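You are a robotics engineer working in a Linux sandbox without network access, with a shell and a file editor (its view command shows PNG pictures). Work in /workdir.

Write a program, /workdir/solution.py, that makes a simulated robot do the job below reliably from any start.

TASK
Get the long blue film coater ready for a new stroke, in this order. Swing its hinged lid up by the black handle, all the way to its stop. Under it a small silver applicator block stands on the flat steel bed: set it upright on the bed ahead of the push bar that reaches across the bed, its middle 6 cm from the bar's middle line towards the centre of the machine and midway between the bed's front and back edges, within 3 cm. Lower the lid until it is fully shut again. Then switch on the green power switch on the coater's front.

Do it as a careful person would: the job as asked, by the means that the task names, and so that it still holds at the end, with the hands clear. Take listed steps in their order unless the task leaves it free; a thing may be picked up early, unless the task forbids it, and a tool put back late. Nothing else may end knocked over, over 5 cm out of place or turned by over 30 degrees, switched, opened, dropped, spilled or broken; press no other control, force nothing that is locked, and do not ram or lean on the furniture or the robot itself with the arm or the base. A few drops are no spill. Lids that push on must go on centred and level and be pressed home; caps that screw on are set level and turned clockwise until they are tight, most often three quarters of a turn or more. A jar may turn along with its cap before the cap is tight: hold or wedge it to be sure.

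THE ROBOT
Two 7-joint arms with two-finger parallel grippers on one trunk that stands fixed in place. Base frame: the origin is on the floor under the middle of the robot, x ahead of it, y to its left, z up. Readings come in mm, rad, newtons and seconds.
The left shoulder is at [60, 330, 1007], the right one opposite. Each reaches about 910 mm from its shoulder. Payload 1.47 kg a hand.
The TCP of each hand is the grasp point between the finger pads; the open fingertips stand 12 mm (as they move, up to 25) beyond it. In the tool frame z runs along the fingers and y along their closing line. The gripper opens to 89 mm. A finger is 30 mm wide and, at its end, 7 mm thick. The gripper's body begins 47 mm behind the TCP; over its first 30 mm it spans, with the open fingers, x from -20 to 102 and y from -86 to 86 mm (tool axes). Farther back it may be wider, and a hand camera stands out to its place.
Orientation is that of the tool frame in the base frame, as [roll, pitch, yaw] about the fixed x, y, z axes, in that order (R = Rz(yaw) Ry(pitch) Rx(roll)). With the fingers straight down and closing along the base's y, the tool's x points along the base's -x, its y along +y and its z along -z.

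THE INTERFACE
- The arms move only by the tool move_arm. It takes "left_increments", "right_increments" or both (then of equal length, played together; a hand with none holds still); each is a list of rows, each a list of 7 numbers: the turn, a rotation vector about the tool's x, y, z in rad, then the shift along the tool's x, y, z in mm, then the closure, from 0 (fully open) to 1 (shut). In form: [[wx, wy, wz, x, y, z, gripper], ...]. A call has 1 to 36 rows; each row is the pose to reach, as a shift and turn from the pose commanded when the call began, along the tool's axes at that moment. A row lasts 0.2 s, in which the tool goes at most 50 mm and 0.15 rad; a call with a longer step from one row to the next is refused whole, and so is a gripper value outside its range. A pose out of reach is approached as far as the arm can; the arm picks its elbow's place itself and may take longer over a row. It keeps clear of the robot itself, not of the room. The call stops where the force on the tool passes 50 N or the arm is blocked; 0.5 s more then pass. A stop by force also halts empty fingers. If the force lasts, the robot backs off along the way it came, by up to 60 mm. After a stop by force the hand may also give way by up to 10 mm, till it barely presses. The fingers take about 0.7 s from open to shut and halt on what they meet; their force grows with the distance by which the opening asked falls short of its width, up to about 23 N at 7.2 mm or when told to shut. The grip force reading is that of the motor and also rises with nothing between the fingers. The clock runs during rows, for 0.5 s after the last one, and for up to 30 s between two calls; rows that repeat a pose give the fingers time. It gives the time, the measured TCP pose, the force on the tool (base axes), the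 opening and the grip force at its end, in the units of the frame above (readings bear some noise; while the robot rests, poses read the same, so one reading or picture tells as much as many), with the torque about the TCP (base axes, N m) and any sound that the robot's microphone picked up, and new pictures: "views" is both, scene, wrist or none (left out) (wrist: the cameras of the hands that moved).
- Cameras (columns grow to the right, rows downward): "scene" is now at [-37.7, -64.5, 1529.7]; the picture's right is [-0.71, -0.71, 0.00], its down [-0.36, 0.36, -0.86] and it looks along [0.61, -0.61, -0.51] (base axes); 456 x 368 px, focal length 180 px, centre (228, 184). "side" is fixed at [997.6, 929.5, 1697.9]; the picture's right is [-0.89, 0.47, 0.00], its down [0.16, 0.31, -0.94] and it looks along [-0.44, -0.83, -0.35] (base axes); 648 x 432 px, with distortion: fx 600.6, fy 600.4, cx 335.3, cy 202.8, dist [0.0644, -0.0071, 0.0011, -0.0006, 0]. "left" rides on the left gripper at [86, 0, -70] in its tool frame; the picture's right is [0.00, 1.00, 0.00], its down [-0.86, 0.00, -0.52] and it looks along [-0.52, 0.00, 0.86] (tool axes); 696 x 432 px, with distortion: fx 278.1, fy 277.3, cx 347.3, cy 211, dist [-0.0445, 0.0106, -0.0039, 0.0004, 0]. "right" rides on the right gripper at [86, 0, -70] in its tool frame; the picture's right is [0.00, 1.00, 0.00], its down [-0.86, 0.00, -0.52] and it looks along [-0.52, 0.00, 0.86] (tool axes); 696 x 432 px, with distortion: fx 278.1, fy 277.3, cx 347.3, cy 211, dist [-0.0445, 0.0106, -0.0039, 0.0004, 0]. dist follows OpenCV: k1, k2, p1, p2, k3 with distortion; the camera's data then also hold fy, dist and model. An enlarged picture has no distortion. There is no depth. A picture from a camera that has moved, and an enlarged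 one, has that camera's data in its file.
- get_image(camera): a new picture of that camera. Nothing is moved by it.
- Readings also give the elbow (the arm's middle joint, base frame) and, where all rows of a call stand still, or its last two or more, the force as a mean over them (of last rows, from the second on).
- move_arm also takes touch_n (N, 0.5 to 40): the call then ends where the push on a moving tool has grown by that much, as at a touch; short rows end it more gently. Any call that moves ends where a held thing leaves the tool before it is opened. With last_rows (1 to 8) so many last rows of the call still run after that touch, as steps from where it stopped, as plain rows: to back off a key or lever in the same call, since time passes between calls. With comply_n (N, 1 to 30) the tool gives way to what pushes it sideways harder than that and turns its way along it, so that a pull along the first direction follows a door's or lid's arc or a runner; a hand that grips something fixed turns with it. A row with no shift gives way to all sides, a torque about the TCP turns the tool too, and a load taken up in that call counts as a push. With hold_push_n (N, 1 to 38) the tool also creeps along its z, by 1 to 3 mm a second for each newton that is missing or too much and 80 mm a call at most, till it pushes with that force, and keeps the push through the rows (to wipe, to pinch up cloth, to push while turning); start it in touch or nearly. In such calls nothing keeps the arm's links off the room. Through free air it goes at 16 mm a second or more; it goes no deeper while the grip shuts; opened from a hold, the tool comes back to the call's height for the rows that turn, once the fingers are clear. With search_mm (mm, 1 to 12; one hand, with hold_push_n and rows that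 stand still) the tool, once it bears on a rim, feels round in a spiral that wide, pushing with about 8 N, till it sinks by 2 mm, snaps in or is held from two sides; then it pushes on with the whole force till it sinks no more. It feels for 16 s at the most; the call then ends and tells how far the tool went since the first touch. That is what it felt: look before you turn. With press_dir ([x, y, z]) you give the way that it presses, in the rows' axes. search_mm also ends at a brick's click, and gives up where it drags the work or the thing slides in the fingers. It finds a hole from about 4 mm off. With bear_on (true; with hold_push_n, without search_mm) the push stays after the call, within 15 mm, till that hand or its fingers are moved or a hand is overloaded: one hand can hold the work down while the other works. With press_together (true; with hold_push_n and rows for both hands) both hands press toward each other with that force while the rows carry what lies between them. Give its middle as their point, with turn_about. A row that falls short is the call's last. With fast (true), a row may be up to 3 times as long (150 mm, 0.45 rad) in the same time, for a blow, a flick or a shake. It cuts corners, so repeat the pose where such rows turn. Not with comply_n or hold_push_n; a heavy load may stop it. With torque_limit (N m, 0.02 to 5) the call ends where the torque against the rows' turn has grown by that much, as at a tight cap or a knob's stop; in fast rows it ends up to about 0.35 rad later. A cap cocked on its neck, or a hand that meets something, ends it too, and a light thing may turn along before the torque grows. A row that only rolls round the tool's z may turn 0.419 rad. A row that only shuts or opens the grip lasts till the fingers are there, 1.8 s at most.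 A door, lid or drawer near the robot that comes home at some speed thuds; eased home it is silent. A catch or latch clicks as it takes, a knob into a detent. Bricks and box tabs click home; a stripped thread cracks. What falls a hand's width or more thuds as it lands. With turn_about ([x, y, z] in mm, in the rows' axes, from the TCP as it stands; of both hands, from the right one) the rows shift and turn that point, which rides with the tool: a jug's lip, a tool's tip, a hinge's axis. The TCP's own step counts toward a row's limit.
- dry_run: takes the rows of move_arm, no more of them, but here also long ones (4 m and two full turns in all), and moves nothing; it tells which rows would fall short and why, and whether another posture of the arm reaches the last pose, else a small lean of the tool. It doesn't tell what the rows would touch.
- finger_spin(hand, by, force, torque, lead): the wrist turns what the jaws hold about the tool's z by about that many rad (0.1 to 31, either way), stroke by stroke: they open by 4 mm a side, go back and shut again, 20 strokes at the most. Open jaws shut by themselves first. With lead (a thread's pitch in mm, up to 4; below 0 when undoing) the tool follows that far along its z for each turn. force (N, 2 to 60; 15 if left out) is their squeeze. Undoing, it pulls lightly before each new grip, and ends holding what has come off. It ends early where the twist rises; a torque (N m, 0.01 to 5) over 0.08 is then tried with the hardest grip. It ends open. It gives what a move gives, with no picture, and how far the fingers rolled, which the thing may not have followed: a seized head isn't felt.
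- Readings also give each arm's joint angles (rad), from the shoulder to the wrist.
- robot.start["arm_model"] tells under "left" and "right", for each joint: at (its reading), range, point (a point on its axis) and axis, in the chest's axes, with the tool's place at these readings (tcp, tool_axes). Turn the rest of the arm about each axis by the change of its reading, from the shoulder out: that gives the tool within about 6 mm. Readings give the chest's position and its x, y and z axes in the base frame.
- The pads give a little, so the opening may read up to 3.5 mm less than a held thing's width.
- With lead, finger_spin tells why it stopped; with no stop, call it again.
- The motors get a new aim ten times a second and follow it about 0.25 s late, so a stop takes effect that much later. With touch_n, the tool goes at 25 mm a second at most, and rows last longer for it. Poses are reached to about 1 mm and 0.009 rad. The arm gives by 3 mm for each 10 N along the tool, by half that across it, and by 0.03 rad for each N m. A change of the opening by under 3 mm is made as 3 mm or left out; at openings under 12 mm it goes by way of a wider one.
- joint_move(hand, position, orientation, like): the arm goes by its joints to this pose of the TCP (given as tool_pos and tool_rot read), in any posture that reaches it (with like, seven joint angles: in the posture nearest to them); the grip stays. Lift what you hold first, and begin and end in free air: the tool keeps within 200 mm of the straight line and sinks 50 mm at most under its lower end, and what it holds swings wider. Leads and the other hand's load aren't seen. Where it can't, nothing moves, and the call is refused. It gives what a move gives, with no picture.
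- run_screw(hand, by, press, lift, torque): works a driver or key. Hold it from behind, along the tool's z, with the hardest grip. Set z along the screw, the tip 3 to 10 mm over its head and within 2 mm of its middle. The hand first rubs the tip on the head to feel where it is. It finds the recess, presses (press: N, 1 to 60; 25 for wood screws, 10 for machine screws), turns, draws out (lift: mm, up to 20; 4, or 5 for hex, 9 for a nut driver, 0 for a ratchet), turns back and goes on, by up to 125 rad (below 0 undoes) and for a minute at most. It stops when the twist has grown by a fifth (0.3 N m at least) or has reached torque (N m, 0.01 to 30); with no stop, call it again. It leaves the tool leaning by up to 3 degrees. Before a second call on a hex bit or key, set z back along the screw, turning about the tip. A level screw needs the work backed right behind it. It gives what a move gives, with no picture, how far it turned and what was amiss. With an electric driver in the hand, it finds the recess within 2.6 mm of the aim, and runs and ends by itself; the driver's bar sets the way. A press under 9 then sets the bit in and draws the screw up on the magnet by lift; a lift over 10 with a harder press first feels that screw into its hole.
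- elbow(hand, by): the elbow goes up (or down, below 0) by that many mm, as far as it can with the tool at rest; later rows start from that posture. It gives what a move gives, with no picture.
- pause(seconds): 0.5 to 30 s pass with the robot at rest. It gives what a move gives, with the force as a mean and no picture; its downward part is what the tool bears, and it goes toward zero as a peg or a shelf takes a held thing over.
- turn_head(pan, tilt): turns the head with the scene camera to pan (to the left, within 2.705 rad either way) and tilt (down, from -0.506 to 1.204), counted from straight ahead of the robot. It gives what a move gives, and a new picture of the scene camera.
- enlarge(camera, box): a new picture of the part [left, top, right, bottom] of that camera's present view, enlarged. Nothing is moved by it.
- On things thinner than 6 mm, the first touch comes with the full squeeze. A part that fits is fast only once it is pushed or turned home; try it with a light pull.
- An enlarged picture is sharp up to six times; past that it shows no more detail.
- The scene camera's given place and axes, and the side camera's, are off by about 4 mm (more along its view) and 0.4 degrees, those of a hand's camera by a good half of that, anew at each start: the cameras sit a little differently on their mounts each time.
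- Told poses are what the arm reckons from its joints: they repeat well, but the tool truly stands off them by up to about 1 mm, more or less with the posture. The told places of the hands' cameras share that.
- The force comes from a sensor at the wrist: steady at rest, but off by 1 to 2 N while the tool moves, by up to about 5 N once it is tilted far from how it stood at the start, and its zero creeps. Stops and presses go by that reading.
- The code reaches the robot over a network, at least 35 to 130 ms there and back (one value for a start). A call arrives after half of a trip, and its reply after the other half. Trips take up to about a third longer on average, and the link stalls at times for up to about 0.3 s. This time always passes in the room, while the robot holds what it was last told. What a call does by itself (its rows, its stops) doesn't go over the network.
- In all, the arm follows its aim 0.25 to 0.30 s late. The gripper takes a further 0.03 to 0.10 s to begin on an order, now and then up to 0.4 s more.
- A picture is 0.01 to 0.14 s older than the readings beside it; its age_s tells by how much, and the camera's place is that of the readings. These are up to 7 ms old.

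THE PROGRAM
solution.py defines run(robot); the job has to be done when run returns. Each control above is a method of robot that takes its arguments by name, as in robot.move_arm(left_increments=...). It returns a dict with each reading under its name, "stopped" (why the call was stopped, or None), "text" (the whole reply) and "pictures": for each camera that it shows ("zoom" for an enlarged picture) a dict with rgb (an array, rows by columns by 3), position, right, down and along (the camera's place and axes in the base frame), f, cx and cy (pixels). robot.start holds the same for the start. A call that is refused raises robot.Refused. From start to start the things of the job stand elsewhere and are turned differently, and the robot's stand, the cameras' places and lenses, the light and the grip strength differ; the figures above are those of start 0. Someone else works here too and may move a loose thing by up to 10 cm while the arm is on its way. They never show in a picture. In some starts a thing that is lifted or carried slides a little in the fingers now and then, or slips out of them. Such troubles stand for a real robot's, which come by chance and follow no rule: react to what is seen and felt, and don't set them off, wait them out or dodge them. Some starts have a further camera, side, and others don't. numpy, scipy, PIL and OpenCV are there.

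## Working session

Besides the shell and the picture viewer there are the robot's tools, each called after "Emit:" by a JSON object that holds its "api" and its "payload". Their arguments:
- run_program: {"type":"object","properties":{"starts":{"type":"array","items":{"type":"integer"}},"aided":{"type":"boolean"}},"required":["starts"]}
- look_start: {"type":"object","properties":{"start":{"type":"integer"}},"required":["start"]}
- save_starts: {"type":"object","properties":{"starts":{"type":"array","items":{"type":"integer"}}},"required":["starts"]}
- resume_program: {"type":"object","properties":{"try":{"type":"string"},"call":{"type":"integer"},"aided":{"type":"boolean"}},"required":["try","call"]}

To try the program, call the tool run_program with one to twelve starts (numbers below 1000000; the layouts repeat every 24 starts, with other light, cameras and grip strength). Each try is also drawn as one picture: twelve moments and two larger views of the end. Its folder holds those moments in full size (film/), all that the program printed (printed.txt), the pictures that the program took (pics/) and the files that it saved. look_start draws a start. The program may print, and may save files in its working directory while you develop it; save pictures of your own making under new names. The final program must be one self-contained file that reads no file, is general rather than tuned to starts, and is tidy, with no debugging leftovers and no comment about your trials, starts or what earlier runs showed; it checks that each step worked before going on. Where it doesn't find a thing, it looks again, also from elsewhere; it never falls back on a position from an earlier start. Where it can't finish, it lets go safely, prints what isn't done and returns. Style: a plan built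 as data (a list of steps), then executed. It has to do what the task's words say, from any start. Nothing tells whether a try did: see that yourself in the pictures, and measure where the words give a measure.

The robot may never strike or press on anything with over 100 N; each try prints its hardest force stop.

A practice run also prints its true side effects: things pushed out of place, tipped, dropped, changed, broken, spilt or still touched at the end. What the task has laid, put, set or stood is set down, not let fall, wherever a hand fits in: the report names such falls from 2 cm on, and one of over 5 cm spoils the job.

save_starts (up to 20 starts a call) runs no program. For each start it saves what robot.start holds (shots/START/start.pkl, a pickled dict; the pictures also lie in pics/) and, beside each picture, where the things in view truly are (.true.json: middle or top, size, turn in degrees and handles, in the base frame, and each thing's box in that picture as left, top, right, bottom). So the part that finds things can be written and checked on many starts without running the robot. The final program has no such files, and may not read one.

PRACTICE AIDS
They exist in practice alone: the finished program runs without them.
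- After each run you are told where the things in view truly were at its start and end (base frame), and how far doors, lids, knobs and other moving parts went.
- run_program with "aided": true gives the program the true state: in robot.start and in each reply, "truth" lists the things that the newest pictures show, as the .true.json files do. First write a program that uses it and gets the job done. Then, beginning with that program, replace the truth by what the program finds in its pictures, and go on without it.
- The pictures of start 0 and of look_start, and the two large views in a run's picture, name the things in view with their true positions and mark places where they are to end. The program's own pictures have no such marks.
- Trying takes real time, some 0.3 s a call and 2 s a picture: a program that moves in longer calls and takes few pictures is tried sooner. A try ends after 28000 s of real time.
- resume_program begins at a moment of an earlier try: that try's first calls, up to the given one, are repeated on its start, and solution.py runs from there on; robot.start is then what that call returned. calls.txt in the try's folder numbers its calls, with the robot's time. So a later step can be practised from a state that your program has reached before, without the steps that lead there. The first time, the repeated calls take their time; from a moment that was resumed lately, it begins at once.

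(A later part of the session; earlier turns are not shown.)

Emit:
{"api": "run_program", "payload": {"starts": [120,121,122,123,124,125,126,127,128,129,130,131]}}

```text
start 120: the program ran to its end; ended at 197 s after 113 calls; force stops 0; side effects: none; picture: runs/017_start120/film.png
truly, at the start (base frame, mm): film coater lid middle [610.0, -547.0, 1128.0], turned to -0.0 degrees (shut 0.0, open 75.0); film coater power switch middle [601.0, -219.0, 892.0], turned to -12.0 degrees (shut -12.0, open 12.0); film coater speed dial middle [341.0, -468.0, 906.0], turned to 0.0 degrees (shut 0.0, open 120.0); film coater home button middle [412.0, -400.0, 885.0], slid to -0.0 (shut 0.0, open 2.0); film coater coat button middle [443.0, -369.0, 885.0], slid to -0.0 (shut 0.0, open 2.0); film coater vacuum button middle [473.0, -339.0, 885.0], slid to -0.0 (shut 0.0, open 2.0); film coater heat button middle [543.0, -272.0, 874.0], slid to -0.0 (shut 0.0, open 2.0)
truly, at the end (base frame, mm): film coater lid middle [610.0, -547.0, 1128.0], turned to -0.0 degrees (shut 0.0, open 75.0); film coater power switch middle [601.0, -219.0, 892.0], turned to 12.0 degrees (shut -12.0, open 12.0); film coater coat button middle [443.0, -369.0, 885.0], slid to -0.0 (shut 0.0, open 2.0); film coater home button middle [412.0, -400.0, 885.0], slid to -0.0 (shut 0.0, open 2.0); film coater speed dial middle [341.0, -468.0, 906.0], turned to 0.0 degrees (shut 0.0, open 120.0); film coater vacuum button middle [473.0, -339.0, 885.0], slid to -0.0 (shut 0.0, open 2.0); film coater heat button middle [543.0, -272.0, 874.0], slid to -0.0 (shut 0.0, open 2.0)
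truly, parts that move: film coater lid turns from 0 (shut) to 75 (open) degrees: -0 at the start, -0 to 75 on the way, -0 at the end; film coater power switch turns from -12 (shut) to 12 (open) degrees: -12 at the start, -12 to 12 on the way, 12 at the end; film coater speed dial turns from 0 (shut) to 120 (open) degrees: 0 at the start, 0 to 0 on the way, 0 at the end; film coater home button slides from 0 (shut) to 2 (open) mm: -0 at the start, -0 to -0 on the way, -0 at the end; film coater coat button slides from 0 (shut) to 2 (open) mm: -0 at the start, -0 to -0 on the way, -0 at the end; film coater vacuum button slides from 0 (shut) to 2 (open) mm: -0 at the start, -0 to -0 on the way, -0 at the end; film coater heat button slides from 0 (shut) to 2 (open) mm: -0 at the start, -0 to -0 on the way, -0 at the end; film coater push bar slides from 0 (shut) to 200 (open) mm: 0 at the start, 0 to 0 on the way, 0 at the end
Done: locate the coater.
Done: swing the lid up to its stop.
Could not yet set the applicator ahead of the push bar: the hand was stopped on its way.
Could not yet set the applicator ahead of the push bar: the hand was stopped on its way.
Could not yet set the applicator ahead of the push bar: the hand was stopped on its way.
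The applicator stands 3 mm from its place.
Done: set the applicator ahead of the push bar.
Done: lower the lid until it is shut.
Done: switch on the power.

start 121: the program ran to its end; ended at 128 s after 69 calls; force stops 0; side effects: none; picture: runs/017_start121/film.png
truly, at the start (base frame, mm): film coater lid middle [575.0, -582.0, 1128.0], turned to -0.0 degrees (shut 0.0, open 75.0); film coater power switch middle [566.0, -255.0, 892.0], turned to -12.0 degrees (shut -12.0, open 12.0); film coater coat button middle [407.0, -405.0, 885.0], slid to -0.0 (shut 0.0, open 2.0); film coater home button middle [377.0, -435.0, 885.0], slid to -0.0 (shut 0.0, open 2.0); film coater vacuum button middle [438.0, -374.0, 885.0], slid to -0.0 (shut 0.0, open 2.0); film coater speed dial middle [306.0, -504.0, 906.0], turned to 0.0 degrees (shut 0.0, open 120.0); film coater heat button middle [507.0, -308.0, 874.0], slid to -0.0 (shut 0.0, open 2.0)
truly, at the end (base frame, mm): film coater lid middle [575.0, -582.0, 1128.0], turned to -0.0 degrees (shut 0.0, open 75.0); film coater power switch middle [566.0, -255.0, 892.0], turned to 12.0 degrees (shut -12.0, open 12.0); film coater coat button middle [407.0, -405.0, 885.0], slid to -0.0 (shut 0.0, open 2.0); film coater home button middle [377.0, -435.0, 885.0], slid to -0.0 (shut 0.0, open 2.0); film coater vacuum button middle [438.0, -374.0, 885.0], slid to -0.0 (shut 0.0, open 2.0); film coater speed dial middle [306.0, -504.0, 906.0], turned to 0.0 degrees (shut 0.0, open 120.0); film coater heat button middle [507.0, -308.0, 874.0], slid to -0.0 (shut 0.0, open 2.0)
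truly, parts that move: film coater lid turns from 0 (shut) to 75 (open) degrees: -0 at the start, -0 to 75 on the way, -0 at the end; film coater power switch turns from -12 (shut) to 12 (open) degrees: -12 at the start, -12 to 12 on the way, 12 at the end; film coater coat button slides from 0 (shut) to 2 (open) mm: -0 at the start, -0 to -0 on the way, -0 at the end; film coater home button slides from 0 (shut) to 2 (open) mm: -0 at the start, -0 to -0 on the way, -0 at the end; film coater vacuum button slides from 0 (shut) to 2 (open) mm: -0 at the start, -0 to -0 on the way, -0 at the end; film coater speed dial turns from 0 (shut) to 120 (open) degrees: 0 at the start, 0 to 0 on the way, 0 at the end; film coater heat button slides from 0 (shut) to 2 (open) mm: -0 at the start, -0 to -0 on the way, -0 at the end; film coater push bar slides from 0 (shut) to 200 (open) mm: 0 at the start, 0 to 0 on the way, 0 at the end
Done: locate the coater.
Done: swing the lid up to its stop.
The applicator stands 1 mm from its place.
Done: set the applicator ahead of the push bar.
Done: lower the lid until it is shut.
Done: switch on the power.

start 122: the program ran to its end; ended at 130 s after 68 calls; force stops 0; side effects: none; picture: runs/017_start122/film.png
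truly, at the start (base frame, mm): film coater lid middle [610.0, -547.0, 1128.0], turned to -0.0 degrees (shut 0.0, open 75.0); film coater power switch middle [601.0, -219.0, 892.0], turned to -12.0 degrees (shut -12.0, open 12.0); film coater speed dial middle [341.0, -468.0, 906.0], turned to 0.0 degrees (shut 0.0, open 120.0); film coater home button middle [412.0, -400.0, 885.0], slid to -0.0 (shut 0.0, open 2.0); film coater coat button middle [443.0, -369.0, 885.0], slid to -0.0 (shut 0.0, open 2.0); film coater vacuum button middle [473.0, -339.0, 885.0], slid to -0.0 (shut 0.0, open 2.0); film coater heat button middle [543.0, -272.0, 874.0], slid to -0.0 (shut 0.0, open 2.0)
truly, at the end (base frame, mm): film coater lid middle [610.0, -547.0, 1128.0], turned to -0.0 degrees (shut 0.0, open 75.0); film coater power switch middle [601.0, -219.0, 892.0], turned to 12.0 degrees (shut -12.0, open 12.0); film coater coat button middle [443.0, -369.0, 885.0], slid to -0.0 (shut 0.0, open 2.0); film coater home button middle [412.0, -400.0, 885.0], slid to -0.0 (shut 0.0, open 2.0); film coater speed dial middle [341.0, -468.0, 906.0], turned to 0.0 degrees (shut 0.0, open 120.0); film coater vacuum button middle [473.0, -339.0, 885.0], slid to -0.0 (shut 0.0, open 2.0); film coater heat button middle [543.0, -272.0, 874.0], slid to -0.0 (shut 0.0, open 2.0)
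truly, parts that move: film coater lid turns from 0 (shut) to 75 (open) degrees: -0 at the start, -0 to 75 on the way, -0 at the end; film coater power switch turns from -12 (shut) to 12 (open) degrees: -12 at the start, -12 to 12 on the way, 12 at the end; film coater speed dial turns from 0 (shut) to 120 (open) degrees: 0 at the start, 0 to 0 on the way, 0 at the end; film coater home button slides from 0 (shut) to 2 (open) mm: -0 at the start, -0 to -0 on the way, -0 at the end; film coater coat button slides from 0 (shut) to 2 (open) mm: -0 at the start, -0 to -0 on the way, -0 at the end; film coater vacuum button slides from 0 (shut) to 2 (open) mm: -0 at the start, -0 to -0 on the way, -0 at the end; film coater heat button slides from 0 (shut) to 2 (open) mm: -0 at the start, -0 to -0 on the way, -0 at the end; film coater push bar slides from 0 (shut) to 200 (open) mm: 0 at the start, 0 to 0 on the way, 0 at the end
Done: locate the coater.
Done: swing the lid up to its stop.
The applicator stands 2 mm from its place.
Done: set the applicator ahead of the push bar.
Done: lower the lid until it is shut.
Done: switch on the power.

start 123: the program ran to its end; ended at 139 s after 69 calls; force stops 0; side effects: none; picture: runs/017_start123/film.png
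truly, at the start (base frame, mm): film coater lid middle [575.0, -582.0, 1128.0], turned to -0.0 degrees (shut 0.0, open 75.0); film coater power switch middle [566.0, -255.0, 892.0], turned to -12.0 degrees (shut -12.0, open 12.0); film coater coat button middle [407.0, -405.0, 885.0], slid to -0.0 (shut 0.0, open 2.0); film coater home button middle [377.0, -435.0, 885.0], slid to -0.0 (shut 0.0, open 2.0); film coater vacuum button middle [438.0, -374.0, 885.0], slid to -0.0 (shut 0.0, open 2.0); film coater speed dial middle [306.0, -504.0, 906.0], turned to 0.0 degrees (shut 0.0, open 120.0); film coater heat button middle [507.0, -308.0, 874.0], slid to -0.0 (shut 0.0, open 2.0)
truly, at the end (base frame, mm): film coater lid middle [575.0, -582.0, 1128.0], turned to -0.0 degrees (shut 0.0, open 75.0); film coater power switch middle [566.0, -255.0, 892.0], turned to 12.0 degrees (shut -12.0, open 12.0); film coater coat button middle [407.0, -405.0, 885.0], slid to -0.0 (shut 0.0, open 2.0); film coater home button middle [377.0, -435.0, 885.0], slid to -0.0 (shut 0.0, open 2.0); film coater speed dial middle [306.0, -504.0, 906.0], turned to 0.0 degrees (shut 0.0, open 120.0); film coater vacuum button middle [438.0, -374.0, 885.0], slid to -0.0 (shut 0.0, open 2.0); film coater heat button middle [507.0, -308.0, 874.0], slid to -0.0 (shut 0.0, open 2.0)
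truly, parts that move: film coater lid turns from 0 (shut) to 75 (open) degrees: -0 at the start, -0 to 75 on the way, -0 at the end; film coater power switch turns from -12 (shut) to 12 (open) degrees: -12 at the start, -12 to 12 on the way, 12 at the end; film coater coat button slides from 0 (shut) to 2 (open) mm: -0 at the start, -0 to -0 on the way, -0 at the end; film coater home button slides from 0 (shut) to 2 (open) mm: -0 at the start, -0 to -0 on the way, -0 at the end; film coater vacuum button slides from 0 (shut) to 2 (open) mm: -0 at the start, -0 to -0 on the way, -0 at the end; film coater speed dial turns from 0 (shut) to 120 (open) degrees: 0 at the start, 0 to 0 on the way, 0 at the end; film coater heat button slides from 0 (shut) to 2 (open) mm: -0 at the start, -0 to -0 on the way, -0 at the end; film coater push bar slides from 0 (shut) to 200 (open) mm: 0 at the start, 0 to 0 on the way, 0 at the end
Done: locate the coater.
Done: swing the lid up to its stop.
The applicator stands 2 mm from its place.
Done: set the applicator ahead of the push bar.
Done: lower the lid until it is shut.
Done: switch on the power.

start 124: the program ran to its end; ended at 154 s after 87 calls; force stops 0; side effects: none; picture: runs/017_start124/film.png
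truly, at the start (base frame, mm): film coater lid middle [547.0, 610.0, 1128.0], turned to -0.0 degrees (shut 0.0, open 75.0); film coater power switch middle [219.0, 601.0, 892.0], turned to -12.0 degrees (shut -12.0, open 12.0); film coater heat button middle [272.0, 543.0, 874.0], slid to -0.0 (shut 0.0, open 2.0); film coater vacuum button middle [339.0, 473.0, 885.0], slid to -0.0 (shut 0.0, open 2.0)
truly, at the end (base frame, mm): film coater lid middle [547.0, 610.0, 1128.0], turned to -0.0 degrees (shut 0.0, open 75.0); film coater power switch middle [219.0, 601.0, 892.0], turned to 12.0 degrees (shut -12.0, open 12.0); film coater coat button middle [369.0, 443.0, 885.0], slid to -0.0 (shut 0.0, open 2.0); film coater home button middle [400.0, 412.0, 885.0], slid to -0.0 (shut 0.0, open 2.0); film coater speed dial middle [468.0, 341.0, 906.0], turned to 0.0 degrees (shut 0.0, open 120.0); film coater vacuum button middle [339.0, 473.0, 885.0], slid to -0.0 (shut 0.0, open 2.0); film coater heat button middle [272.0, 543.0, 874.0], slid to -0.0 (shut 0.0, open 2.0)
truly, parts that move: film coater lid turns from 0 (shut) to 75 (open) degrees: -0 at the start, -0 to 75 on the way, -0 at the end; film coater power switch turns from -12 (shut) to 12 (open) degrees: -12 at the start, -12 to 12 on the way, 12 at the end; film coater heat button slides from 0 (shut) to 2 (open) mm: -0 at the start, -0 to -0 on the way, -0 at the end; film coater vacuum button slides from 0 (shut) to 2 (open) mm: -0 at the start, -0 to -0 on the way, -0 at the end; film coater speed dial turns from 0 (shut) to 120 (open) degrees: 0 at the start, 0 to 0 on the way, 0 at the end; film coater coat button slides from 0 (shut) to 2 (open) mm: -0 at the start, -0 to -0 on the way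, -0 at the end; film coater home button slides from 0 (shut) to 2 (open) mm: -0 at the start, -0 to -0 on the way, -0 at the end; film coater push bar slides from 0 (shut) to 200 (open) mm: 0 at the start, 0 to 0 on the way, 0 at the end
Done: locate the coater.
Done: swing the lid up to its stop.
Could not yet set the applicator ahead of the push bar: the hand was stopped on its way.
The applicator stands 2 mm from its place.
Done: set the applicator ahead of the push bar.
Done: lower the lid until it is shut.
Done: switch on the power.

start 125: the program ran to its end; ended at 152 s after 84 calls; force stops 0; side effects: none; picture: runs/017_start125/film.png
truly, at the start (base frame, mm): film coater lid middle [575.0, -582.0, 1128.0], turned to -0.0 degrees (shut 0.0, open 75.0); film coater power switch middle [566.0, -255.0, 892.0], turned to -12.0 degrees (shut -12.0, open 12.0); film coater coat button middle [407.0, -405.0, 885.0], slid to -0.0 (shut 0.0, open 2.0); film coater home button middle [377.0, -435.0, 885.0], slid to -0.0 (shut 0.0, open 2.0); film coater vacuum button middle [438.0, -374.0, 885.0], slid to -0.0 (shut 0.0, open 2.0); film coater speed dial middle [306.0, -504.0, 906.0], turned to 0.0 degrees (shut 0.0, open 120.0); film coater heat button middle [507.0, -308.0, 874.0], slid to -0.0 (shut 0.0, open 2.0)
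truly, at the end (base frame, mm): film coater lid middle [575.0, -582.0, 1128.0], turned to -0.0 degrees (shut 0.0, open 75.0); film coater power switch middle [566.0, -255.0, 892.0], turned to 12.0 degrees (shut -12.0, open 12.0); film coater coat button middle [407.0, -405.0, 885.0], slid to -0.0 (shut 0.0, open 2.0); film coater home button middle [377.0, -435.0, 885.0], slid to -0.0 (shut 0.0, open 2.0); film coater vacuum button middle [438.0, -374.0, 885.0], slid to -0.0 (shut 0.0, open 2.0); film coater speed dial middle [306.0, -504.0, 906.0], turned to 0.0 degrees (shut 0.0, open 120.0); film coater heat button middle [507.0, -308.0, 874.0], slid to -0.0 (shut 0.0, open 2.0)
truly, parts that move: film coater lid turns from 0 (shut) to 75 (open) degrees: -0 at the start, -0 to 75 on the way, -0 at the end; film coater power switch turns from -12 (shut) to 12 (open) degrees: -12 at the start, -12 to 12 on the way, 12 at the end; film coater coat button slides from 0 (shut) to 2 (open) mm: -0 at the start, -0 to -0 on the way, -0 at the end; film coater home button slides from 0 (shut) to 2 (open) mm: -0 at the start, -0 to -0 on the way, -0 at the end; film coater vacuum button slides from 0 (shut) to 2 (open) mm: -0 at the start, -0 to -0 on the way, -0 at the end; film coater speed dial turns from 0 (shut) to 120 (open) degrees: 0 at the start, 0 to 0 on the way, 0 at the end; film coater heat button slides from 0 (shut) to 2 (open) mm: -0 at the start, -0 to -0 on the way, -0 at the end; film coater push bar slides from 0 (shut) to 200 (open) mm: 0 at the start, 0 to 0 on the way, 0 at the end
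Done: locate the coater.
Done: swing the lid up to its stop.
Could not yet set the applicator ahead of the push bar: the hand was stopped on its way.
The applicator stands 1 mm from its place.
Done: set the applicator ahead of the push bar.
Done: lower the lid until it is shut.
Done: switch on the power.

start 126: the program ran to its end; ended at 137 s after 77 calls; force stops 0; side effects: none; picture: runs/017_start126/film.png
truly, at the start (base frame, mm): film coater lid middle [575.0, -582.0, 1128.0], turned to -0.0 degrees (shut 0.0, open 75.0); film coater power switch middle [566.0, -255.0, 892.0], turned to -12.0 degrees (shut -12.0, open 12.0); film coater coat button middle [407.0, -405.0, 885.0], slid to -0.0 (shut 0.0, open 2.0); film coater home button middle [377.0, -435.0, 885.0], slid to -0.0 (shut 0.0, open 2.0); film coater vacuum button middle [438.0, -374.0, 885.0], slid to -0.0 (shut 0.0, open 2.0); film coater speed dial middle [306.0, -504.0, 906.0], turned to 0.0 degrees (shut 0.0, open 120.0); film coater heat button middle [507.0, -308.0, 874.0], slid to -0.0 (shut 0.0, open 2.0)
truly, at the end (base frame, mm): film coater lid middle [575.0, -582.0, 1128.0], turned to -0.0 degrees (shut 0.0, open 75.0); film coater power switch middle [566.0, -255.0, 892.0], turned to 12.0 degrees (shut -12.0, open 12.0); film coater coat button middle [407.0, -405.0, 885.0], slid to -0.0 (shut 0.0, open 2.0); film coater home button middle [377.0, -435.0, 885.0], slid to -0.0 (shut 0.0, open 2.0); film coater vacuum button middle [438.0, -374.0, 885.0], slid to -0.0 (shut 0.0, open 2.0); film coater speed dial middle [306.0, -504.0, 906.0], turned to 0.0 degrees (shut 0.0, open 120.0); film coater heat button middle [507.0, -308.0, 874.0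], slid to -0.0 (shut 0.0, open 2.0)
truly, parts that move: film coater lid turns from 0 (shut) to 75 (open) degrees: -0 at the start, -0 to 75 on the way, -0 at the end; film coater power switch turns from -12 (shut) to 12 (open) degrees: -12 at the start, -12 to 12 on the way, 12 at the end; film coater coat button slides from 0 (shut) to 2 (open) mm: -0 at the start, -0 to -0 on the way, -0 at the end; film coater home button slides from 0 (shut) to 2 (open) mm: -0 at the start, -0 to -0 on the way, -0 at the end; film coater vacuum button slides from 0 (shut) to 2 (open) mm: -0 at the start, -0 to -0 on the way, -0 at the end; film coater speed dial turns from 0 (shut) to 120 (open) degrees: 0 at the start, 0 to 0 on the way, 0 at the end; film coater heat button slides from 0 (shut) to 2 (open) mm: -0 at the start, -0 to -0 on the way, -0 at the end; film coater push bar slides from 0 (shut) to 200 (open) mm: 0 at the start, 0 to 0 on the way, 0 at the end
Done: locate the coater.
Done: swing the lid up to its stop.
Could not yet set the applicator ahead of the push bar: the hand was stopped on its way.
The applicator stands 2 mm from its place.
Done: set the applicator ahead of the push bar.
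Done: lower the lid until it is shut.
Done: switch on the power.

start 127: the program ran to its end; ended at 129 s after 68 calls; force stops 0; side effects: none; picture: runs/017_start127/film.png
truly, at the start (base frame, mm): film coater lid middle [575.0, -582.0, 1128.0], turned to -0.0 degrees (shut 0.0, open 75.0); film coater power switch middle [566.0, -255.0, 892.0], turned to -12.0 degrees (shut -12.0, open 12.0); film coater coat button middle [407.0, -405.0, 885.0], slid to -0.0 (shut 0.0, open 2.0); film coater home button middle [377.0, -435.0, 885.0], slid to -0.0 (shut 0.0, open 2.0); film coater vacuum button middle [438.0, -374.0, 885.0], slid to -0.0 (shut 0.0, open 2.0); film coater speed dial middle [306.0, -504.0, 906.0], turned to 0.0 degrees (shut 0.0, open 120.0); film coater heat button middle [507.0, -308.0, 874.0], slid to -0.0 (shut 0.0, open 2.0)
truly, at the end (base frame, mm): film coater lid middle [575.0, -582.0, 1128.0], turned to -0.0 degrees (shut 0.0, open 75.0); film coater power switch middle [566.0, -255.0, 892.0], turned to 12.0 degrees (shut -12.0, open 12.0); film coater coat button middle [407.0, -405.0, 885.0], slid to -0.0 (shut 0.0, open 2.0); film coater home button middle [377.0, -435.0, 885.0], slid to -0.0 (shut 0.0, open 2.0); film coater vacuum button middle [438.0, -374.0, 885.0], slid to -0.0 (shut 0.0, open 2.0); film coater speed dial middle [306.0, -504.0, 906.0], turned to 0.0 degrees (shut 0.0, open 120.0); film coater heat button middle [507.0, -308.0, 874.0], slid to -0.0 (shut 0.0, open 2.0)
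truly, parts that move: film coater lid turns from 0 (shut) to 75 (open) degrees: -0 at the start, -0 to 75 on the way, -0 at the end; film coater power switch turns from -12 (shut) to 12 (open) degrees: -12 at the start, -12 to 12 on the way, 12 at the end; film coater coat button slides from 0 (shut) to 2 (open) mm: -0 at the start, -0 to -0 on the way, -0 at the end; film coater home button slides from 0 (shut) to 2 (open) mm: -0 at the start, -0 to -0 on the way, -0 at the end; film coater vacuum button slides from 0 (shut) to 2 (open) mm: -0 at the start, -0 to -0 on the way, -0 at the end; film coater speed dial turns from 0 (shut) to 120 (open) degrees: 0 at the start, 0 to 0 on the way, 0 at the end; film coater heat button slides from 0 (shut) to 2 (open) mm: -0 at the start, -0 to -0 on the way, -0 at the end; film coater push bar slides from 0 (shut) to 200 (open) mm: 0 at the start, 0 to 0 on the way, 0 at the end
Done: locate the coater.
Done: swing the lid up to its stop.
The applicator stands 1 mm from its place.
Done: set the applicator ahead of the push bar.
Done: lower the lid until it is shut.
Done: switch on the power.

start 128: the program ran to its end; ended at 133 s after 73 calls; force stops 0; side effects: none; picture: runs/017_start128/film.png
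truly, at the start (base frame, mm): film coater lid middle [575.0, -582.0, 1128.0], turned to -0.0 degrees (shut 0.0, open 75.0); film coater power switch middle [566.0, -255.0, 892.0], turned to -12.0 degrees (shut -12.0, open 12.0); film coater coat button middle [407.0, -405.0, 885.0], slid to -0.0 (shut 0.0, open 2.0); film coater home button middle [377.0, -435.0, 885.0], slid to -0.0 (shut 0.0, open 2.0); film coater vacuum button middle [438.0, -374.0, 885.0], slid to -0.0 (shut 0.0, open 2.0); film coater speed dial middle [306.0, -504.0, 906.0], turned to 0.0 degrees (shut 0.0, open 120.0); film coater heat button middle [507.0, -308.0, 874.0], slid to -0.0 (shut 0.0, open 2.0)
truly, at the end (base frame, mm): film coater lid middle [575.0, -582.0, 1128.0], turned to -0.0 degrees (shut 0.0, open 75.0); film coater power switch middle [566.0, -255.0, 892.0], turned to 12.0 degrees (shut -12.0, open 12.0); film coater coat button middle [407.0, -405.0, 885.0], slid to -0.0 (shut 0.0, open 2.0); film coater home button middle [377.0, -435.0, 885.0], slid to -0.0 (shut 0.0, open 2.0); film coater speed dial middle [306.0, -504.0, 906.0], turned to 0.0 degrees (shut 0.0, open 120.0); film coater vacuum button middle [438.0, -374.0, 885.0], slid to -0.0 (shut 0.0, open 2.0); film coater heat button middle [507.0, -308.0, 874.0], slid to -0.0 (shut 0.0, open 2.0)
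truly, parts that move: film coater lid turns from 0 (shut) to 75 (open) degrees: -0 at the start, -0 to 75 on the way, -0 at the end; film coater power switch turns from -12 (shut) to 12 (open) degrees: -12 at the start, -12 to 12 on the way, 12 at the end; film coater coat button slides from 0 (shut) to 2 (open) mm: -0 at the start, -0 to -0 on the way, -0 at the end; film coater home button slides from 0 (shut) to 2 (open) mm: -0 at the start, -0 to -0 on the way, -0 at the end; film coater vacuum button slides from 0 (shut) to 2 (open) mm: -0 at the start, -0 to -0 on the way, -0 at the end; film coater speed dial turns from 0 (shut) to 120 (open) degrees: 0 at the start, 0 to 0 on the way, 0 at the end; film coater heat button slides from 0 (shut) to 2 (open) mm: -0 at the start, -0 to -0 on the way, -0 at the end; film coater push bar slides from 0 (shut) to 200 (open) mm: 0 at the start, 0 to 0 on the way, 0 at the end
Done: locate the coater.
Done: swing the lid up to its stop.
The applicator stands 2 mm from its place.
Done: set the applicator ahead of the push bar.
Done: lower the lid until it is shut.
Done: switch on the power.

start 129: the program ran to its end; ended at 126 s after 72 calls; force stops 0; side effects: none; picture: runs/017_start129/film.png
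truly, at the start (base frame, mm): film coater lid middle [618.0, 539.0, 1128.0], turned to -0.0 degrees (shut 0.0, open 75.0); film coater power switch middle [290.0, 530.0, 892.0], turned to -12.0 degrees (shut -12.0, open 12.0); film coater vacuum button middle [410.0, 403.0, 885.0], slid to -0.0 (shut 0.0, open 2.0); film coater coat button middle [440.0, 372.0, 885.0], slid to -0.0 (shut 0.0, open 2.0); film coater home button middle [470.0, 342.0, 885.0], slid to -0.0 (shut 0.0, open 2.0); film coater heat button middle [343.0, 472.0, 874.0], slid to -0.0 (shut 0.0, open 2.0); film coater speed dial middle [539.0, 270.0, 906.0], turned to 0.0 degrees (shut 0.0, open 120.0)
truly, at the end (base frame, mm): film coater lid middle [618.0, 539.0, 1128.0], turned to -0.0 degrees (shut 0.0, open 75.0); film coater power switch middle [290.0, 530.0, 892.0], turned to 12.0 degrees (shut -12.0, open 12.0); film coater coat button middle [440.0, 372.0, 885.0], slid to -0.0 (shut 0.0, open 2.0); film coater home button middle [470.0, 342.0, 885.0], slid to -0.0 (shut 0.0, open 2.0); film coater speed dial middle [539.0, 270.0, 906.0], turned to 0.0 degrees (shut 0.0, open 120.0); film coater vacuum button middle [410.0, 403.0, 885.0], slid to -0.0 (shut 0.0, open 2.0); film coater heat button middle [343.0, 472.0, 874.0], slid to -0.0 (shut 0.0, open 2.0)
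truly, parts that move: film coater lid turns from 0 (shut) to 75 (open) degrees: -0 at the start, -0 to 75 on the way, -0 at the end; film coater power switch turns from -12 (shut) to 12 (open) degrees: -12 at the start, -12 to 12 on the way, 12 at the end; film coater vacuum button slides from 0 (shut) to 2 (open) mm: -0 at the start, -0 to -0 on the way, -0 at the end; film coater coat button slides from 0 (shut) to 2 (open) mm: -0 at the start, -0 to -0 on the way, -0 at the end; film coater home button slides from 0 (shut) to 2 (open) mm: -0 at the start, -0 to -0 on the way, -0 at the end; film coater heat button slides from 0 (shut) to 2 (open) mm: -0 at the start, -0 to -0 on the way, -0 at the end; film coater speed dial turns from 0 (shut) to 120 (open) degrees: 0 at the start, 0 to 0 on the way, 0 at the end; film coater push bar slides from 0 (shut) to 200 (open) mm: 0 at the start, 0 to 0 on the way, 0 at the end
Done: locate the coater.
Done: swing the lid up to its stop.
The applicator stands 0 mm from its place.
Done: set the applicator ahead of the push bar.
Done: lower the lid until it is shut.
Done: switch on the power.

start 130: the program ran to its end; ended at 141 s after 69 calls; force stops 0; side effects: none; picture: runs/017_start130/film.png
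truly, at the start (base frame, mm): film coater lid middle [539.0, -618.0, 1128.0], turned to -0.0 degrees (shut 0.0, open 75.0); film coater power switch middle [530.0, -290.0, 892.0], turned to -12.0 degrees (shut -12.0, open 12.0); film coater vacuum button middle [403.0, -410.0, 885.0], slid to -0.0 (shut 0.0, open 2.0); film coater coat button middle [372.0, -440.0, 885.0], slid to -0.0 (shut 0.0, open 2.0); film coater home button middle [342.0, -470.0, 885.0], slid to -0.0 (shut 0.0, open 2.0); film coater heat button middle [472.0, -343.0, 874.0], slid to -0.0 (shut 0.0, open 2.0); film coater speed dial middle [270.0, -539.0, 906.0], turned to 0.0 degrees (shut 0.0, open 120.0)
truly, at the end (base frame, mm): film coater lid middle [539.0, -618.0, 1128.0], turned to -0.0 degrees (shut 0.0, open 75.0); film coater power switch middle [530.0, -290.0, 892.0], turned to 12.0 degrees (shut -12.0, open 12.0); film coater coat button middle [372.0, -440.0, 885.0], slid to -0.0 (shut 0.0, open 2.0); film coater home button middle [342.0, -470.0, 885.0], slid to -0.0 (shut 0.0, open 2.0); film coater speed dial middle [270.0, -539.0, 906.0], turned to 0.0 degrees (shut 0.0, open 120.0); film coater vacuum button middle [403.0, -410.0, 885.0], slid to -0.0 (shut 0.0, open 2.0); film coater heat button middle [472.0, -343.0, 874.0], slid to -0.0 (shut 0.0, open 2.0)
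truly, parts that move: film coater lid turns from 0 (shut) to 75 (open) degrees: -0 at the start, -0 to 75 on the way, -0 at the end; film coater power switch turns from -12 (shut) to 12 (open) degrees: -12 at the start, -12 to 12 on the way, 12 at the end; film coater vacuum button slides from 0 (shut) to 2 (open) mm: -0 at the start, -0 to -0 on the way, -0 at the end; film coater coat button slides from 0 (shut) to 2 (open) mm: -0 at the start, -0 to -0 on the way, -0 at the end; film coater home button slides from 0 (shut) to 2 (open) mm: -0 at the start, -0 to -0 on the way, -0 at the end; film coater heat button slides from 0 (shut) to 2 (open) mm: -0 at the start, -0 to -0 on the way, -0 at the end; film coater speed dial turns from 0 (shut) to 120 (open) degrees: 0 at the start, 0 to 0 on the way, 0 at the end; film coater push bar slides from 0 (shut) to 200 (open) mm: 0 at the start, 0 to 0 on the way, 0 at the end
Done: locate the coater.
Done: swing the lid up to its stop.
The applicator stands 1 mm from its place.
Done: set the applicator ahead of the push bar.
Done: lower the lid until it is shut.
Done: switch on the power.

start 131: the program ran to its end; ended at 128 s after 69 calls; force stops 0; side effects: none; picture: runs/017_start131/film.png
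truly, at the start (base frame, mm): film coater lid middle [575.0, -582.0, 1128.0], turned to -0.0 degrees (shut 0.0, open 75.0); film coater power switch middle [566.0, -255.0, 892.0], turned to -12.0 degrees (shut -12.0, open 12.0); film coater coat button middle [407.0, -405.0, 885.0], slid to -0.0 (shut 0.0, open 2.0); film coater home button middle [377.0, -435.0, 885.0], slid to -0.0 (shut 0.0, open 2.0); film coater vacuum button middle [438.0, -374.0, 885.0], slid to -0.0 (shut 0.0, open 2.0); film coater speed dial middle [306.0, -504.0, 906.0], turned to 0.0 degrees (shut 0.0, open 120.0); film coater heat button middle [507.0, -308.0, 874.0], slid to -0.0 (shut 0.0, open 2.0)
truly, at the end (base frame, mm): film coater lid middle [575.0, -582.0, 1128.0], turned to -0.0 degrees (shut 0.0, open 75.0); film coater power switch middle [566.0, -255.0, 892.0], turned to 12.0 degrees (shut -12.0, open 12.0); film coater coat button middle [407.0, -405.0, 885.0], slid to -0.0 (shut 0.0, open 2.0); film coater home button middle [377.0, -435.0, 885.0], slid to -0.0 (shut 0.0, open 2.0); film coater speed dial middle [306.0, -504.0, 906.0], turned to 0.0 degrees (shut 0.0, open 120.0); film coater vacuum button middle [438.0, -374.0, 885.0], slid to -0.0 (shut 0.0, open 2.0); film coater heat button middle [507.0, -308.0, 874.0], slid to -0.0 (shut 0.0, open 2.0)
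truly, parts that move: film coater lid turns from 0 (shut) to 75 (open) degrees: -0 at the start, -0 to 75 on the way, -0 at the end; film coater power switch turns from -12 (shut) to 12 (open) degrees: -12 at the start, -12 to 12 on the way, 12 at the end; film coater coat button slides from 0 (shut) to 2 (open) mm: -0 at the start, -0 to -0 on the way, -0 at the end; film coater home button slides from 0 (shut) to 2 (open) mm: -0 at the start, -0 to -0 on the way, -0 at the end; film coater vacuum button slides from 0 (shut) to 2 (open) mm: -0 at the start, -0 to -0 on the way, -0 at the end; film coater speed dial turns from 0 (shut) to 120 (open) degrees: 0 at the start, 0 to 0 on the way, 0 at the end; film coater heat button slides from 0 (shut) to 2 (open) mm: -0 at the start, -0 to -0 on the way, -0 at the end; film coater push bar slides from 0 (shut) to 200 (open) mm: 0 at the start, 0 to 0 on the way, 0 at the end
Done: locate the coater.
Done: swing the lid up to its stop.
The applicator stands 2 mm from its place.
Done: set the applicator ahead of the push bar.
Done: lower the lid until it is shut.
Done: switch on the power.
```

```bash
cd /workdir && ls runs/017_start120 runs/017_start120/pics runs/017_start120/film; sed -n 20,85p runs/017_start120/calls.txt | cut -c1-260
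```

```text
runs/017_start120:
calls.txt
film
film.png
pics
printed.txt
solution.py

runs/017_start120/film:
00_0s.png
01_11s.png
02_34s.png
03_47s.png
04_64s.png
05_79s.png
06_97s.png
07_111s.png
08_133s.png
09_150s.png
10_178s.png
11_197s.png

runs/017_start120/pics:
000_left.json
000_left.png
000_right.json
000_right.png
000_scene.json
000_scene.png
000_side.json
000_side.png
005_right.json
005_right.png
007_right.json
007_right.png
012_right.json
012_right.png
026_right.json
026_right.png
031_right.json
031_right.png
035_right.json
035_right.png
051_right.json
051_right.png
054_right.json
054_right.png
069_right.json
069_right.png
073_right.json
073_right.png
088_right.json
088_right.png
091_right.json
091_right.png
106_right.json
106_right.png
112_right.json
112_right.png
125_right.json
125_right.png
131_right.json
131_right.png
139_right.json
139_right.png
20 37.6 s move_arm
21 37.7 s get_image
22 39.3 s move_arm
23 42.7 s move_arm
24 44.0 s move_arm
25 44.0 s get_image
26 46.8 s move_arm
27 48.1 s move_arm
28 48.2 s get_image
29 52.8 s move_arm
30 54.0 s move_arm
31 55.9 s move_arm
32 57.3 s move_arm
33 58.5 s move_arm
34 63.0 s move_arm
35 64.2 s move_arm
36 65.4 s move_arm
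37 67.0 s move_arm
38 68.1 s move_arm
39 70.3 s move_arm
40 70.3 s get_image
41 73.2 s move_arm
42 74.4 s move_arm
43 74.5 s get_image
44 79.2 s move_arm
45 80.5 s move_arm
46 81.8 s move_arm
47 83.5 s move_arm
48 84.7 s move_arm
49 87.0 s move_arm
50 87.8 s move_arm
51 89.0 s move_arm
52 90.7 s move_arm
53 92.1 s move_arm
54 94.2 s move_arm
55 94.3 s get_image
56 97.2 s move_arm
57 99.1 s move_arm
58 99.2 s get_image
59 104.0 s move_arm
60 105.2 s move_arm
61 106.6 s move_arm
62 108.0 s move_arm
63 109.2 s move_arm
64 111.2 s move_arm
65 112.6 s move_arm
66 113.8 s move_arm
67 115.4 s move_arm
68 116.7 s move_arm
69 118.1 s move_arm
70 118.2 s get_image
71 120.5 s move_arm
72 121.7 s move_arm
73 121.8 s get_image
74 125.8 s move_arm
75 127.0 s move_arm
76 128.4 s move_arm
77 130.0 s move_arm
78 131.2 s move_arm
79 132.8 s move_arm
80 136.0 s move_arm
81 137.2 s move_arm
82 138.9 s move_arm
83 141.1 s move_arm
84 142.6 s move_arm
85 142.7 s get_image
```

View /workdir/runs/017_start120/film.png

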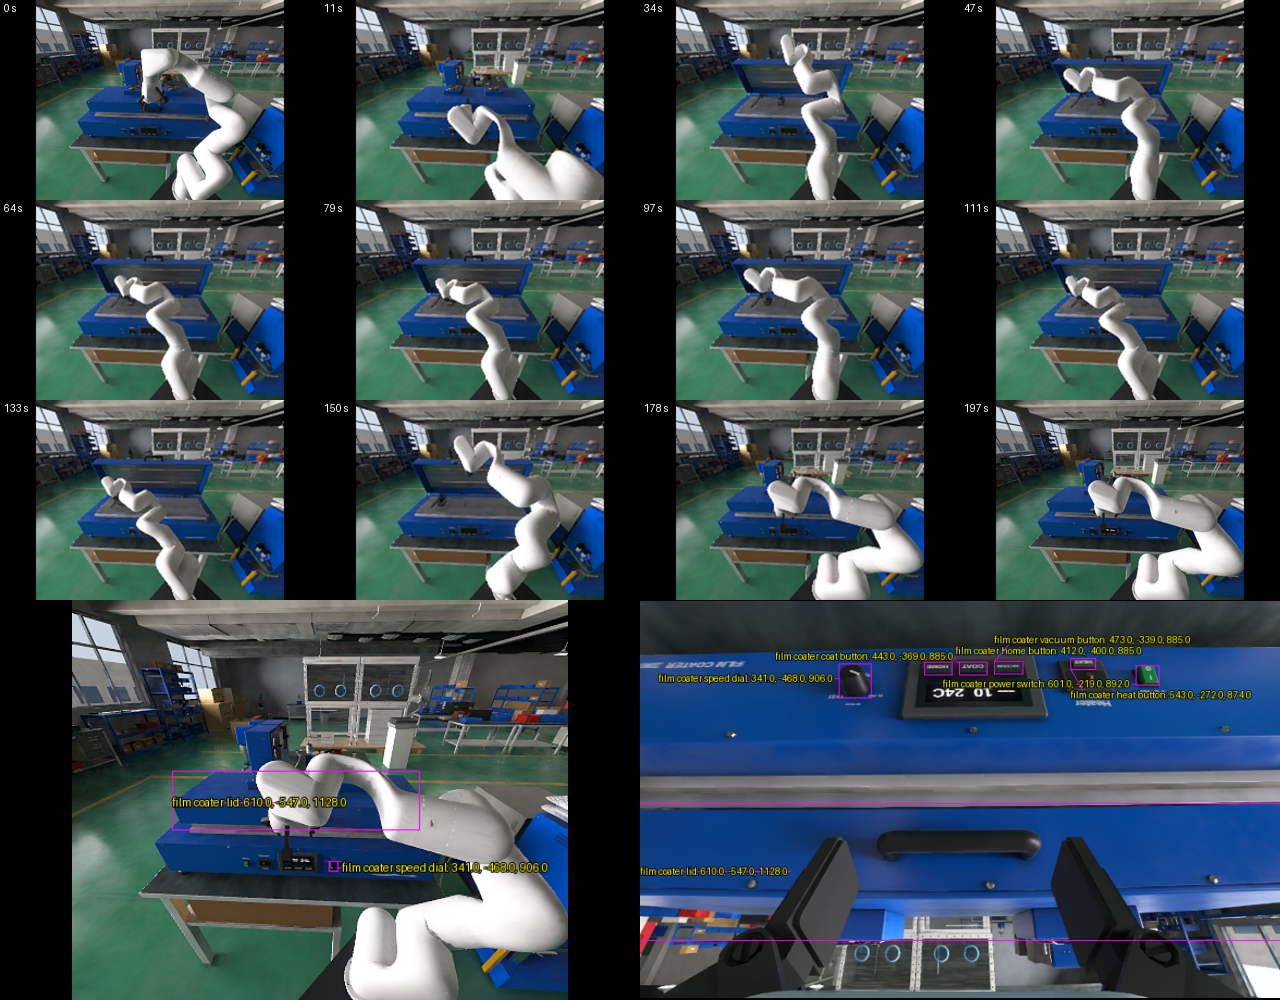

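```bash
cd /workdir && cp solution.py dev/final_v1.py && cat dev/part1.py dev/part2.py dev/part3.py dev/wrap.py > solution.py
```

```text
(no output)
```

Emit:
{"api": "run_program", "payload": {"starts": [120,125,126], "aided": true}}

```text
start 120: the program ran to its end; ended at 132 s after 68 calls; force stops 0; side effects: none; picture: runs/018_start120/film.png
truly, at the start (base frame, mm): film coater lid middle [610.0, -547.0, 1128.0], turned to -0.0 degrees (shut 0.0, open 75.0); film coater power switch middle [601.0, -219.0, 892.0], turned to -12.0 degrees (shut -12.0, open 12.0); film coater speed dial middle [341.0, -468.0, 906.0], turned to 0.0 degrees (shut 0.0, open 120.0); film coater home button middle [412.0, -400.0, 885.0], slid to -0.0 (shut 0.0, open 2.0); film coater coat button middle [443.0, -369.0, 885.0], slid to -0.0 (shut 0.0, open 2.0); film coater vacuum button middle [473.0, -339.0, 885.0], slid to -0.0 (shut 0.0, open 2.0); film coater heat button middle [543.0, -272.0, 874.0], slid to -0.0 (shut 0.0, open 2.0)
truly, at the end (base frame, mm): film coater lid middle [610.0, -547.0, 1128.0], turned to -0.0 degrees (shut 0.0, open 75.0); film coater power switch middle [601.0, -219.0, 892.0], turned to 12.0 degrees (shut -12.0, open 12.0); film coater coat button middle [443.0, -369.0, 885.0], slid to -0.0 (shut 0.0, open 2.0); film coater home button middle [412.0, -400.0, 885.0], slid to -0.0 (shut 0.0, open 2.0); film coater speed dial middle [341.0, -468.0, 906.0], turned to 0.0 degrees (shut 0.0, open 120.0); film coater vacuum button middle [473.0, -339.0, 885.0], slid to -0.0 (shut 0.0, open 2.0); film coater heat button middle [543.0, -272.0, 874.0], slid to -0.0 (shut 0.0, open 2.0)
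truly, parts that move: film coater lid turns from 0 (shut) to 75 (open) degrees: -0 at the start, -0 to 75 on the way, -0 at the end; film coater power switch turns from -12 (shut) to 12 (open) degrees: -12 at the start, -12 to 12 on the way, 12 at the end; film coater speed dial turns from 0 (shut) to 120 (open) degrees: 0 at the start, 0 to 0 on the way, 0 at the end; film coater home button slides from 0 (shut) to 2 (open) mm: -0 at the start, -0 to -0 on the way, -0 at the end; film coater coat button slides from 0 (shut) to 2 (open) mm: -0 at the start, -0 to -0 on the way, -0 at the end; film coater vacuum button slides from 0 (shut) to 2 (open) mm: -0 at the start, -0 to -0 on the way, -0 at the end; film coater heat button slides from 0 (shut) to 2 (open) mm: -0 at the start, -0 to -0 on the way, -0 at the end; film coater push bar slides from 0 (shut) to 200 (open) mm: 0 at the start, 0 to 0 on the way, 0 at the end
Done: locate the coater.
Done: swing the lid up to its stop.
The applicator stands 3 mm from its place.
Done: set the applicator ahead of the push bar.
Done: lower the lid until it is shut.
Done: switch on the power.

start 125: the program ran to its end; ended at 151 s after 84 calls; force stops 0; side effects: none; picture: runs/018_start125/film.png
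truly, at the start (base frame, mm): film coater lid middle [575.0, -582.0, 1128.0], turned to -0.0 degrees (shut 0.0, open 75.0); film coater power switch middle [566.0, -255.0, 892.0], turned to -12.0 degrees (shut -12.0, open 12.0); film coater coat button middle [407.0, -405.0, 885.0], slid to -0.0 (shut 0.0, open 2.0); film coater home button middle [377.0, -435.0, 885.0], slid to -0.0 (shut 0.0, open 2.0); film coater vacuum button middle [438.0, -374.0, 885.0], slid to -0.0 (shut 0.0, open 2.0); film coater speed dial middle [306.0, -504.0, 906.0], turned to 0.0 degrees (shut 0.0, open 120.0); film coater heat button middle [507.0, -308.0, 874.0], slid to -0.0 (shut 0.0, open 2.0)
truly, at the end (base frame, mm): film coater lid middle [575.0, -582.0, 1128.0], turned to -0.0 degrees (shut 0.0, open 75.0); film coater power switch middle [566.0, -255.0, 892.0], turned to 12.0 degrees (shut -12.0, open 12.0); film coater coat button middle [407.0, -405.0, 885.0], slid to -0.0 (shut 0.0, open 2.0); film coater home button middle [377.0, -435.0, 885.0], slid to -0.0 (shut 0.0, open 2.0); film coater speed dial middle [306.0, -504.0, 906.0], turned to 0.0 degrees (shut 0.0, open 120.0); film coater vacuum button middle [438.0, -374.0, 885.0], slid to -0.0 (shut 0.0, open 2.0); film coater heat button middle [507.0, -308.0, 874.0], slid to -0.0 (shut 0.0, open 2.0)
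truly, parts that move: film coater lid turns from 0 (shut) to 75 (open) degrees: -0 at the start, -0 to 75 on the way, -0 at the end; film coater power switch turns from -12 (shut) to 12 (open) degrees: -12 at the start, -12 to 12 on the way, 12 at the end; film coater coat button slides from 0 (shut) to 2 (open) mm: -0 at the start, -0 to -0 on the way, -0 at the end; film coater home button slides from 0 (shut) to 2 (open) mm: -0 at the start, -0 to -0 on the way, -0 at the end; film coater vacuum button slides from 0 (shut) to 2 (open) mm: -0 at the start, -0 to -0 on the way, -0 at the end; film coater speed dial turns from 0 (shut) to 120 (open) degrees: 0 at the start, 0 to 0 on the way, 0 at the end; film coater heat button slides from 0 (shut) to 2 (open) mm: -0 at the start, -0 to -0 on the way, -0 at the end; film coater push bar slides from 0 (shut) to 200 (open) mm: 0 at the start, 0 to 0 on the way, 0 at the end
Done: locate the coater.
Done: swing the lid up to its stop.
Could not yet set the applicator ahead of the push bar: the hand was stopped on its way.
The applicator stands 2 mm from its place.
Done: set the applicator ahead of the push bar.
Done: lower the lid until it is shut.
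Done: switch on the power.

start 126: the program ran to its end; ended at 126 s after 69 calls; force stops 0; side effects: none; picture: runs/018_start126/film.png
truly, at the start (base frame, mm): film coater lid middle [575.0, -582.0, 1128.0], turned to -0.0 degrees (shut 0.0, open 75.0); film coater power switch middle [566.0, -255.0, 892.0], turned to -12.0 degrees (shut -12.0, open 12.0); film coater coat button middle [407.0, -405.0, 885.0], slid to -0.0 (shut 0.0, open 2.0); film coater home button middle [377.0, -435.0, 885.0], slid to -0.0 (shut 0.0, open 2.0); film coater vacuum button middle [438.0, -374.0, 885.0], slid to -0.0 (shut 0.0, open 2.0); film coater speed dial middle [306.0, -504.0, 906.0], turned to 0.0 degrees (shut 0.0, open 120.0); film coater heat button middle [507.0, -308.0, 874.0], slid to -0.0 (shut 0.0, open 2.0)
truly, at the end (base frame, mm): film coater lid middle [575.0, -582.0, 1128.0], turned to -0.0 degrees (shut 0.0, open 75.0); film coater power switch middle [566.0, -255.0, 892.0], turned to 12.0 degrees (shut -12.0, open 12.0); film coater coat button middle [407.0, -405.0, 885.0], slid to -0.0 (shut 0.0, open 2.0); film coater home button middle [377.0, -435.0, 885.0], slid to -0.0 (shut 0.0, open 2.0); film coater vacuum button middle [438.0, -374.0, 885.0], slid to -0.0 (shut 0.0, open 2.0); film coater speed dial middle [306.0, -504.0, 906.0], turned to 0.0 degrees (shut 0.0, open 120.0); film coater heat button middle [507.0, -308.0, 874.0], slid to -0.0 (shut 0.0, open 2.0)
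truly, parts that move: film coater lid turns from 0 (shut) to 75 (open) degrees: -0 at the start, -0 to 75 on the way, -0 at the end; film coater power switch turns from -12 (shut) to 12 (open) degrees: -12 at the start, -12 to 12 on the way, 12 at the end; film coater coat button slides from 0 (shut) to 2 (open) mm: -0 at the start, -0 to -0 on the way, -0 at the end; film coater home button slides from 0 (shut) to 2 (open) mm: -0 at the start, -0 to -0 on the way, -0 at the end; film coater vacuum button slides from 0 (shut) to 2 (open) mm: -0 at the start, -0 to -0 on the way, -0 at the end; film coater speed dial turns from 0 (shut) to 120 (open) degrees: 0 at the start, 0 to 0 on the way, 0 at the end; film coater heat button slides from 0 (shut) to 2 (open) mm: -0 at the start, -0 to -0 on the way, -0 at the end; film coater push bar slides from 0 (shut) to 200 (open) mm: 0 at the start, 0 to 0 on the way, 0 at the end
Done: locate the coater.
Done: swing the lid up to its stop.
The applicator stands 2 mm from its place.
Done: set the applicator ahead of the push bar.
Done: lower the lid until it is shut.
Done: switch on the power.
```

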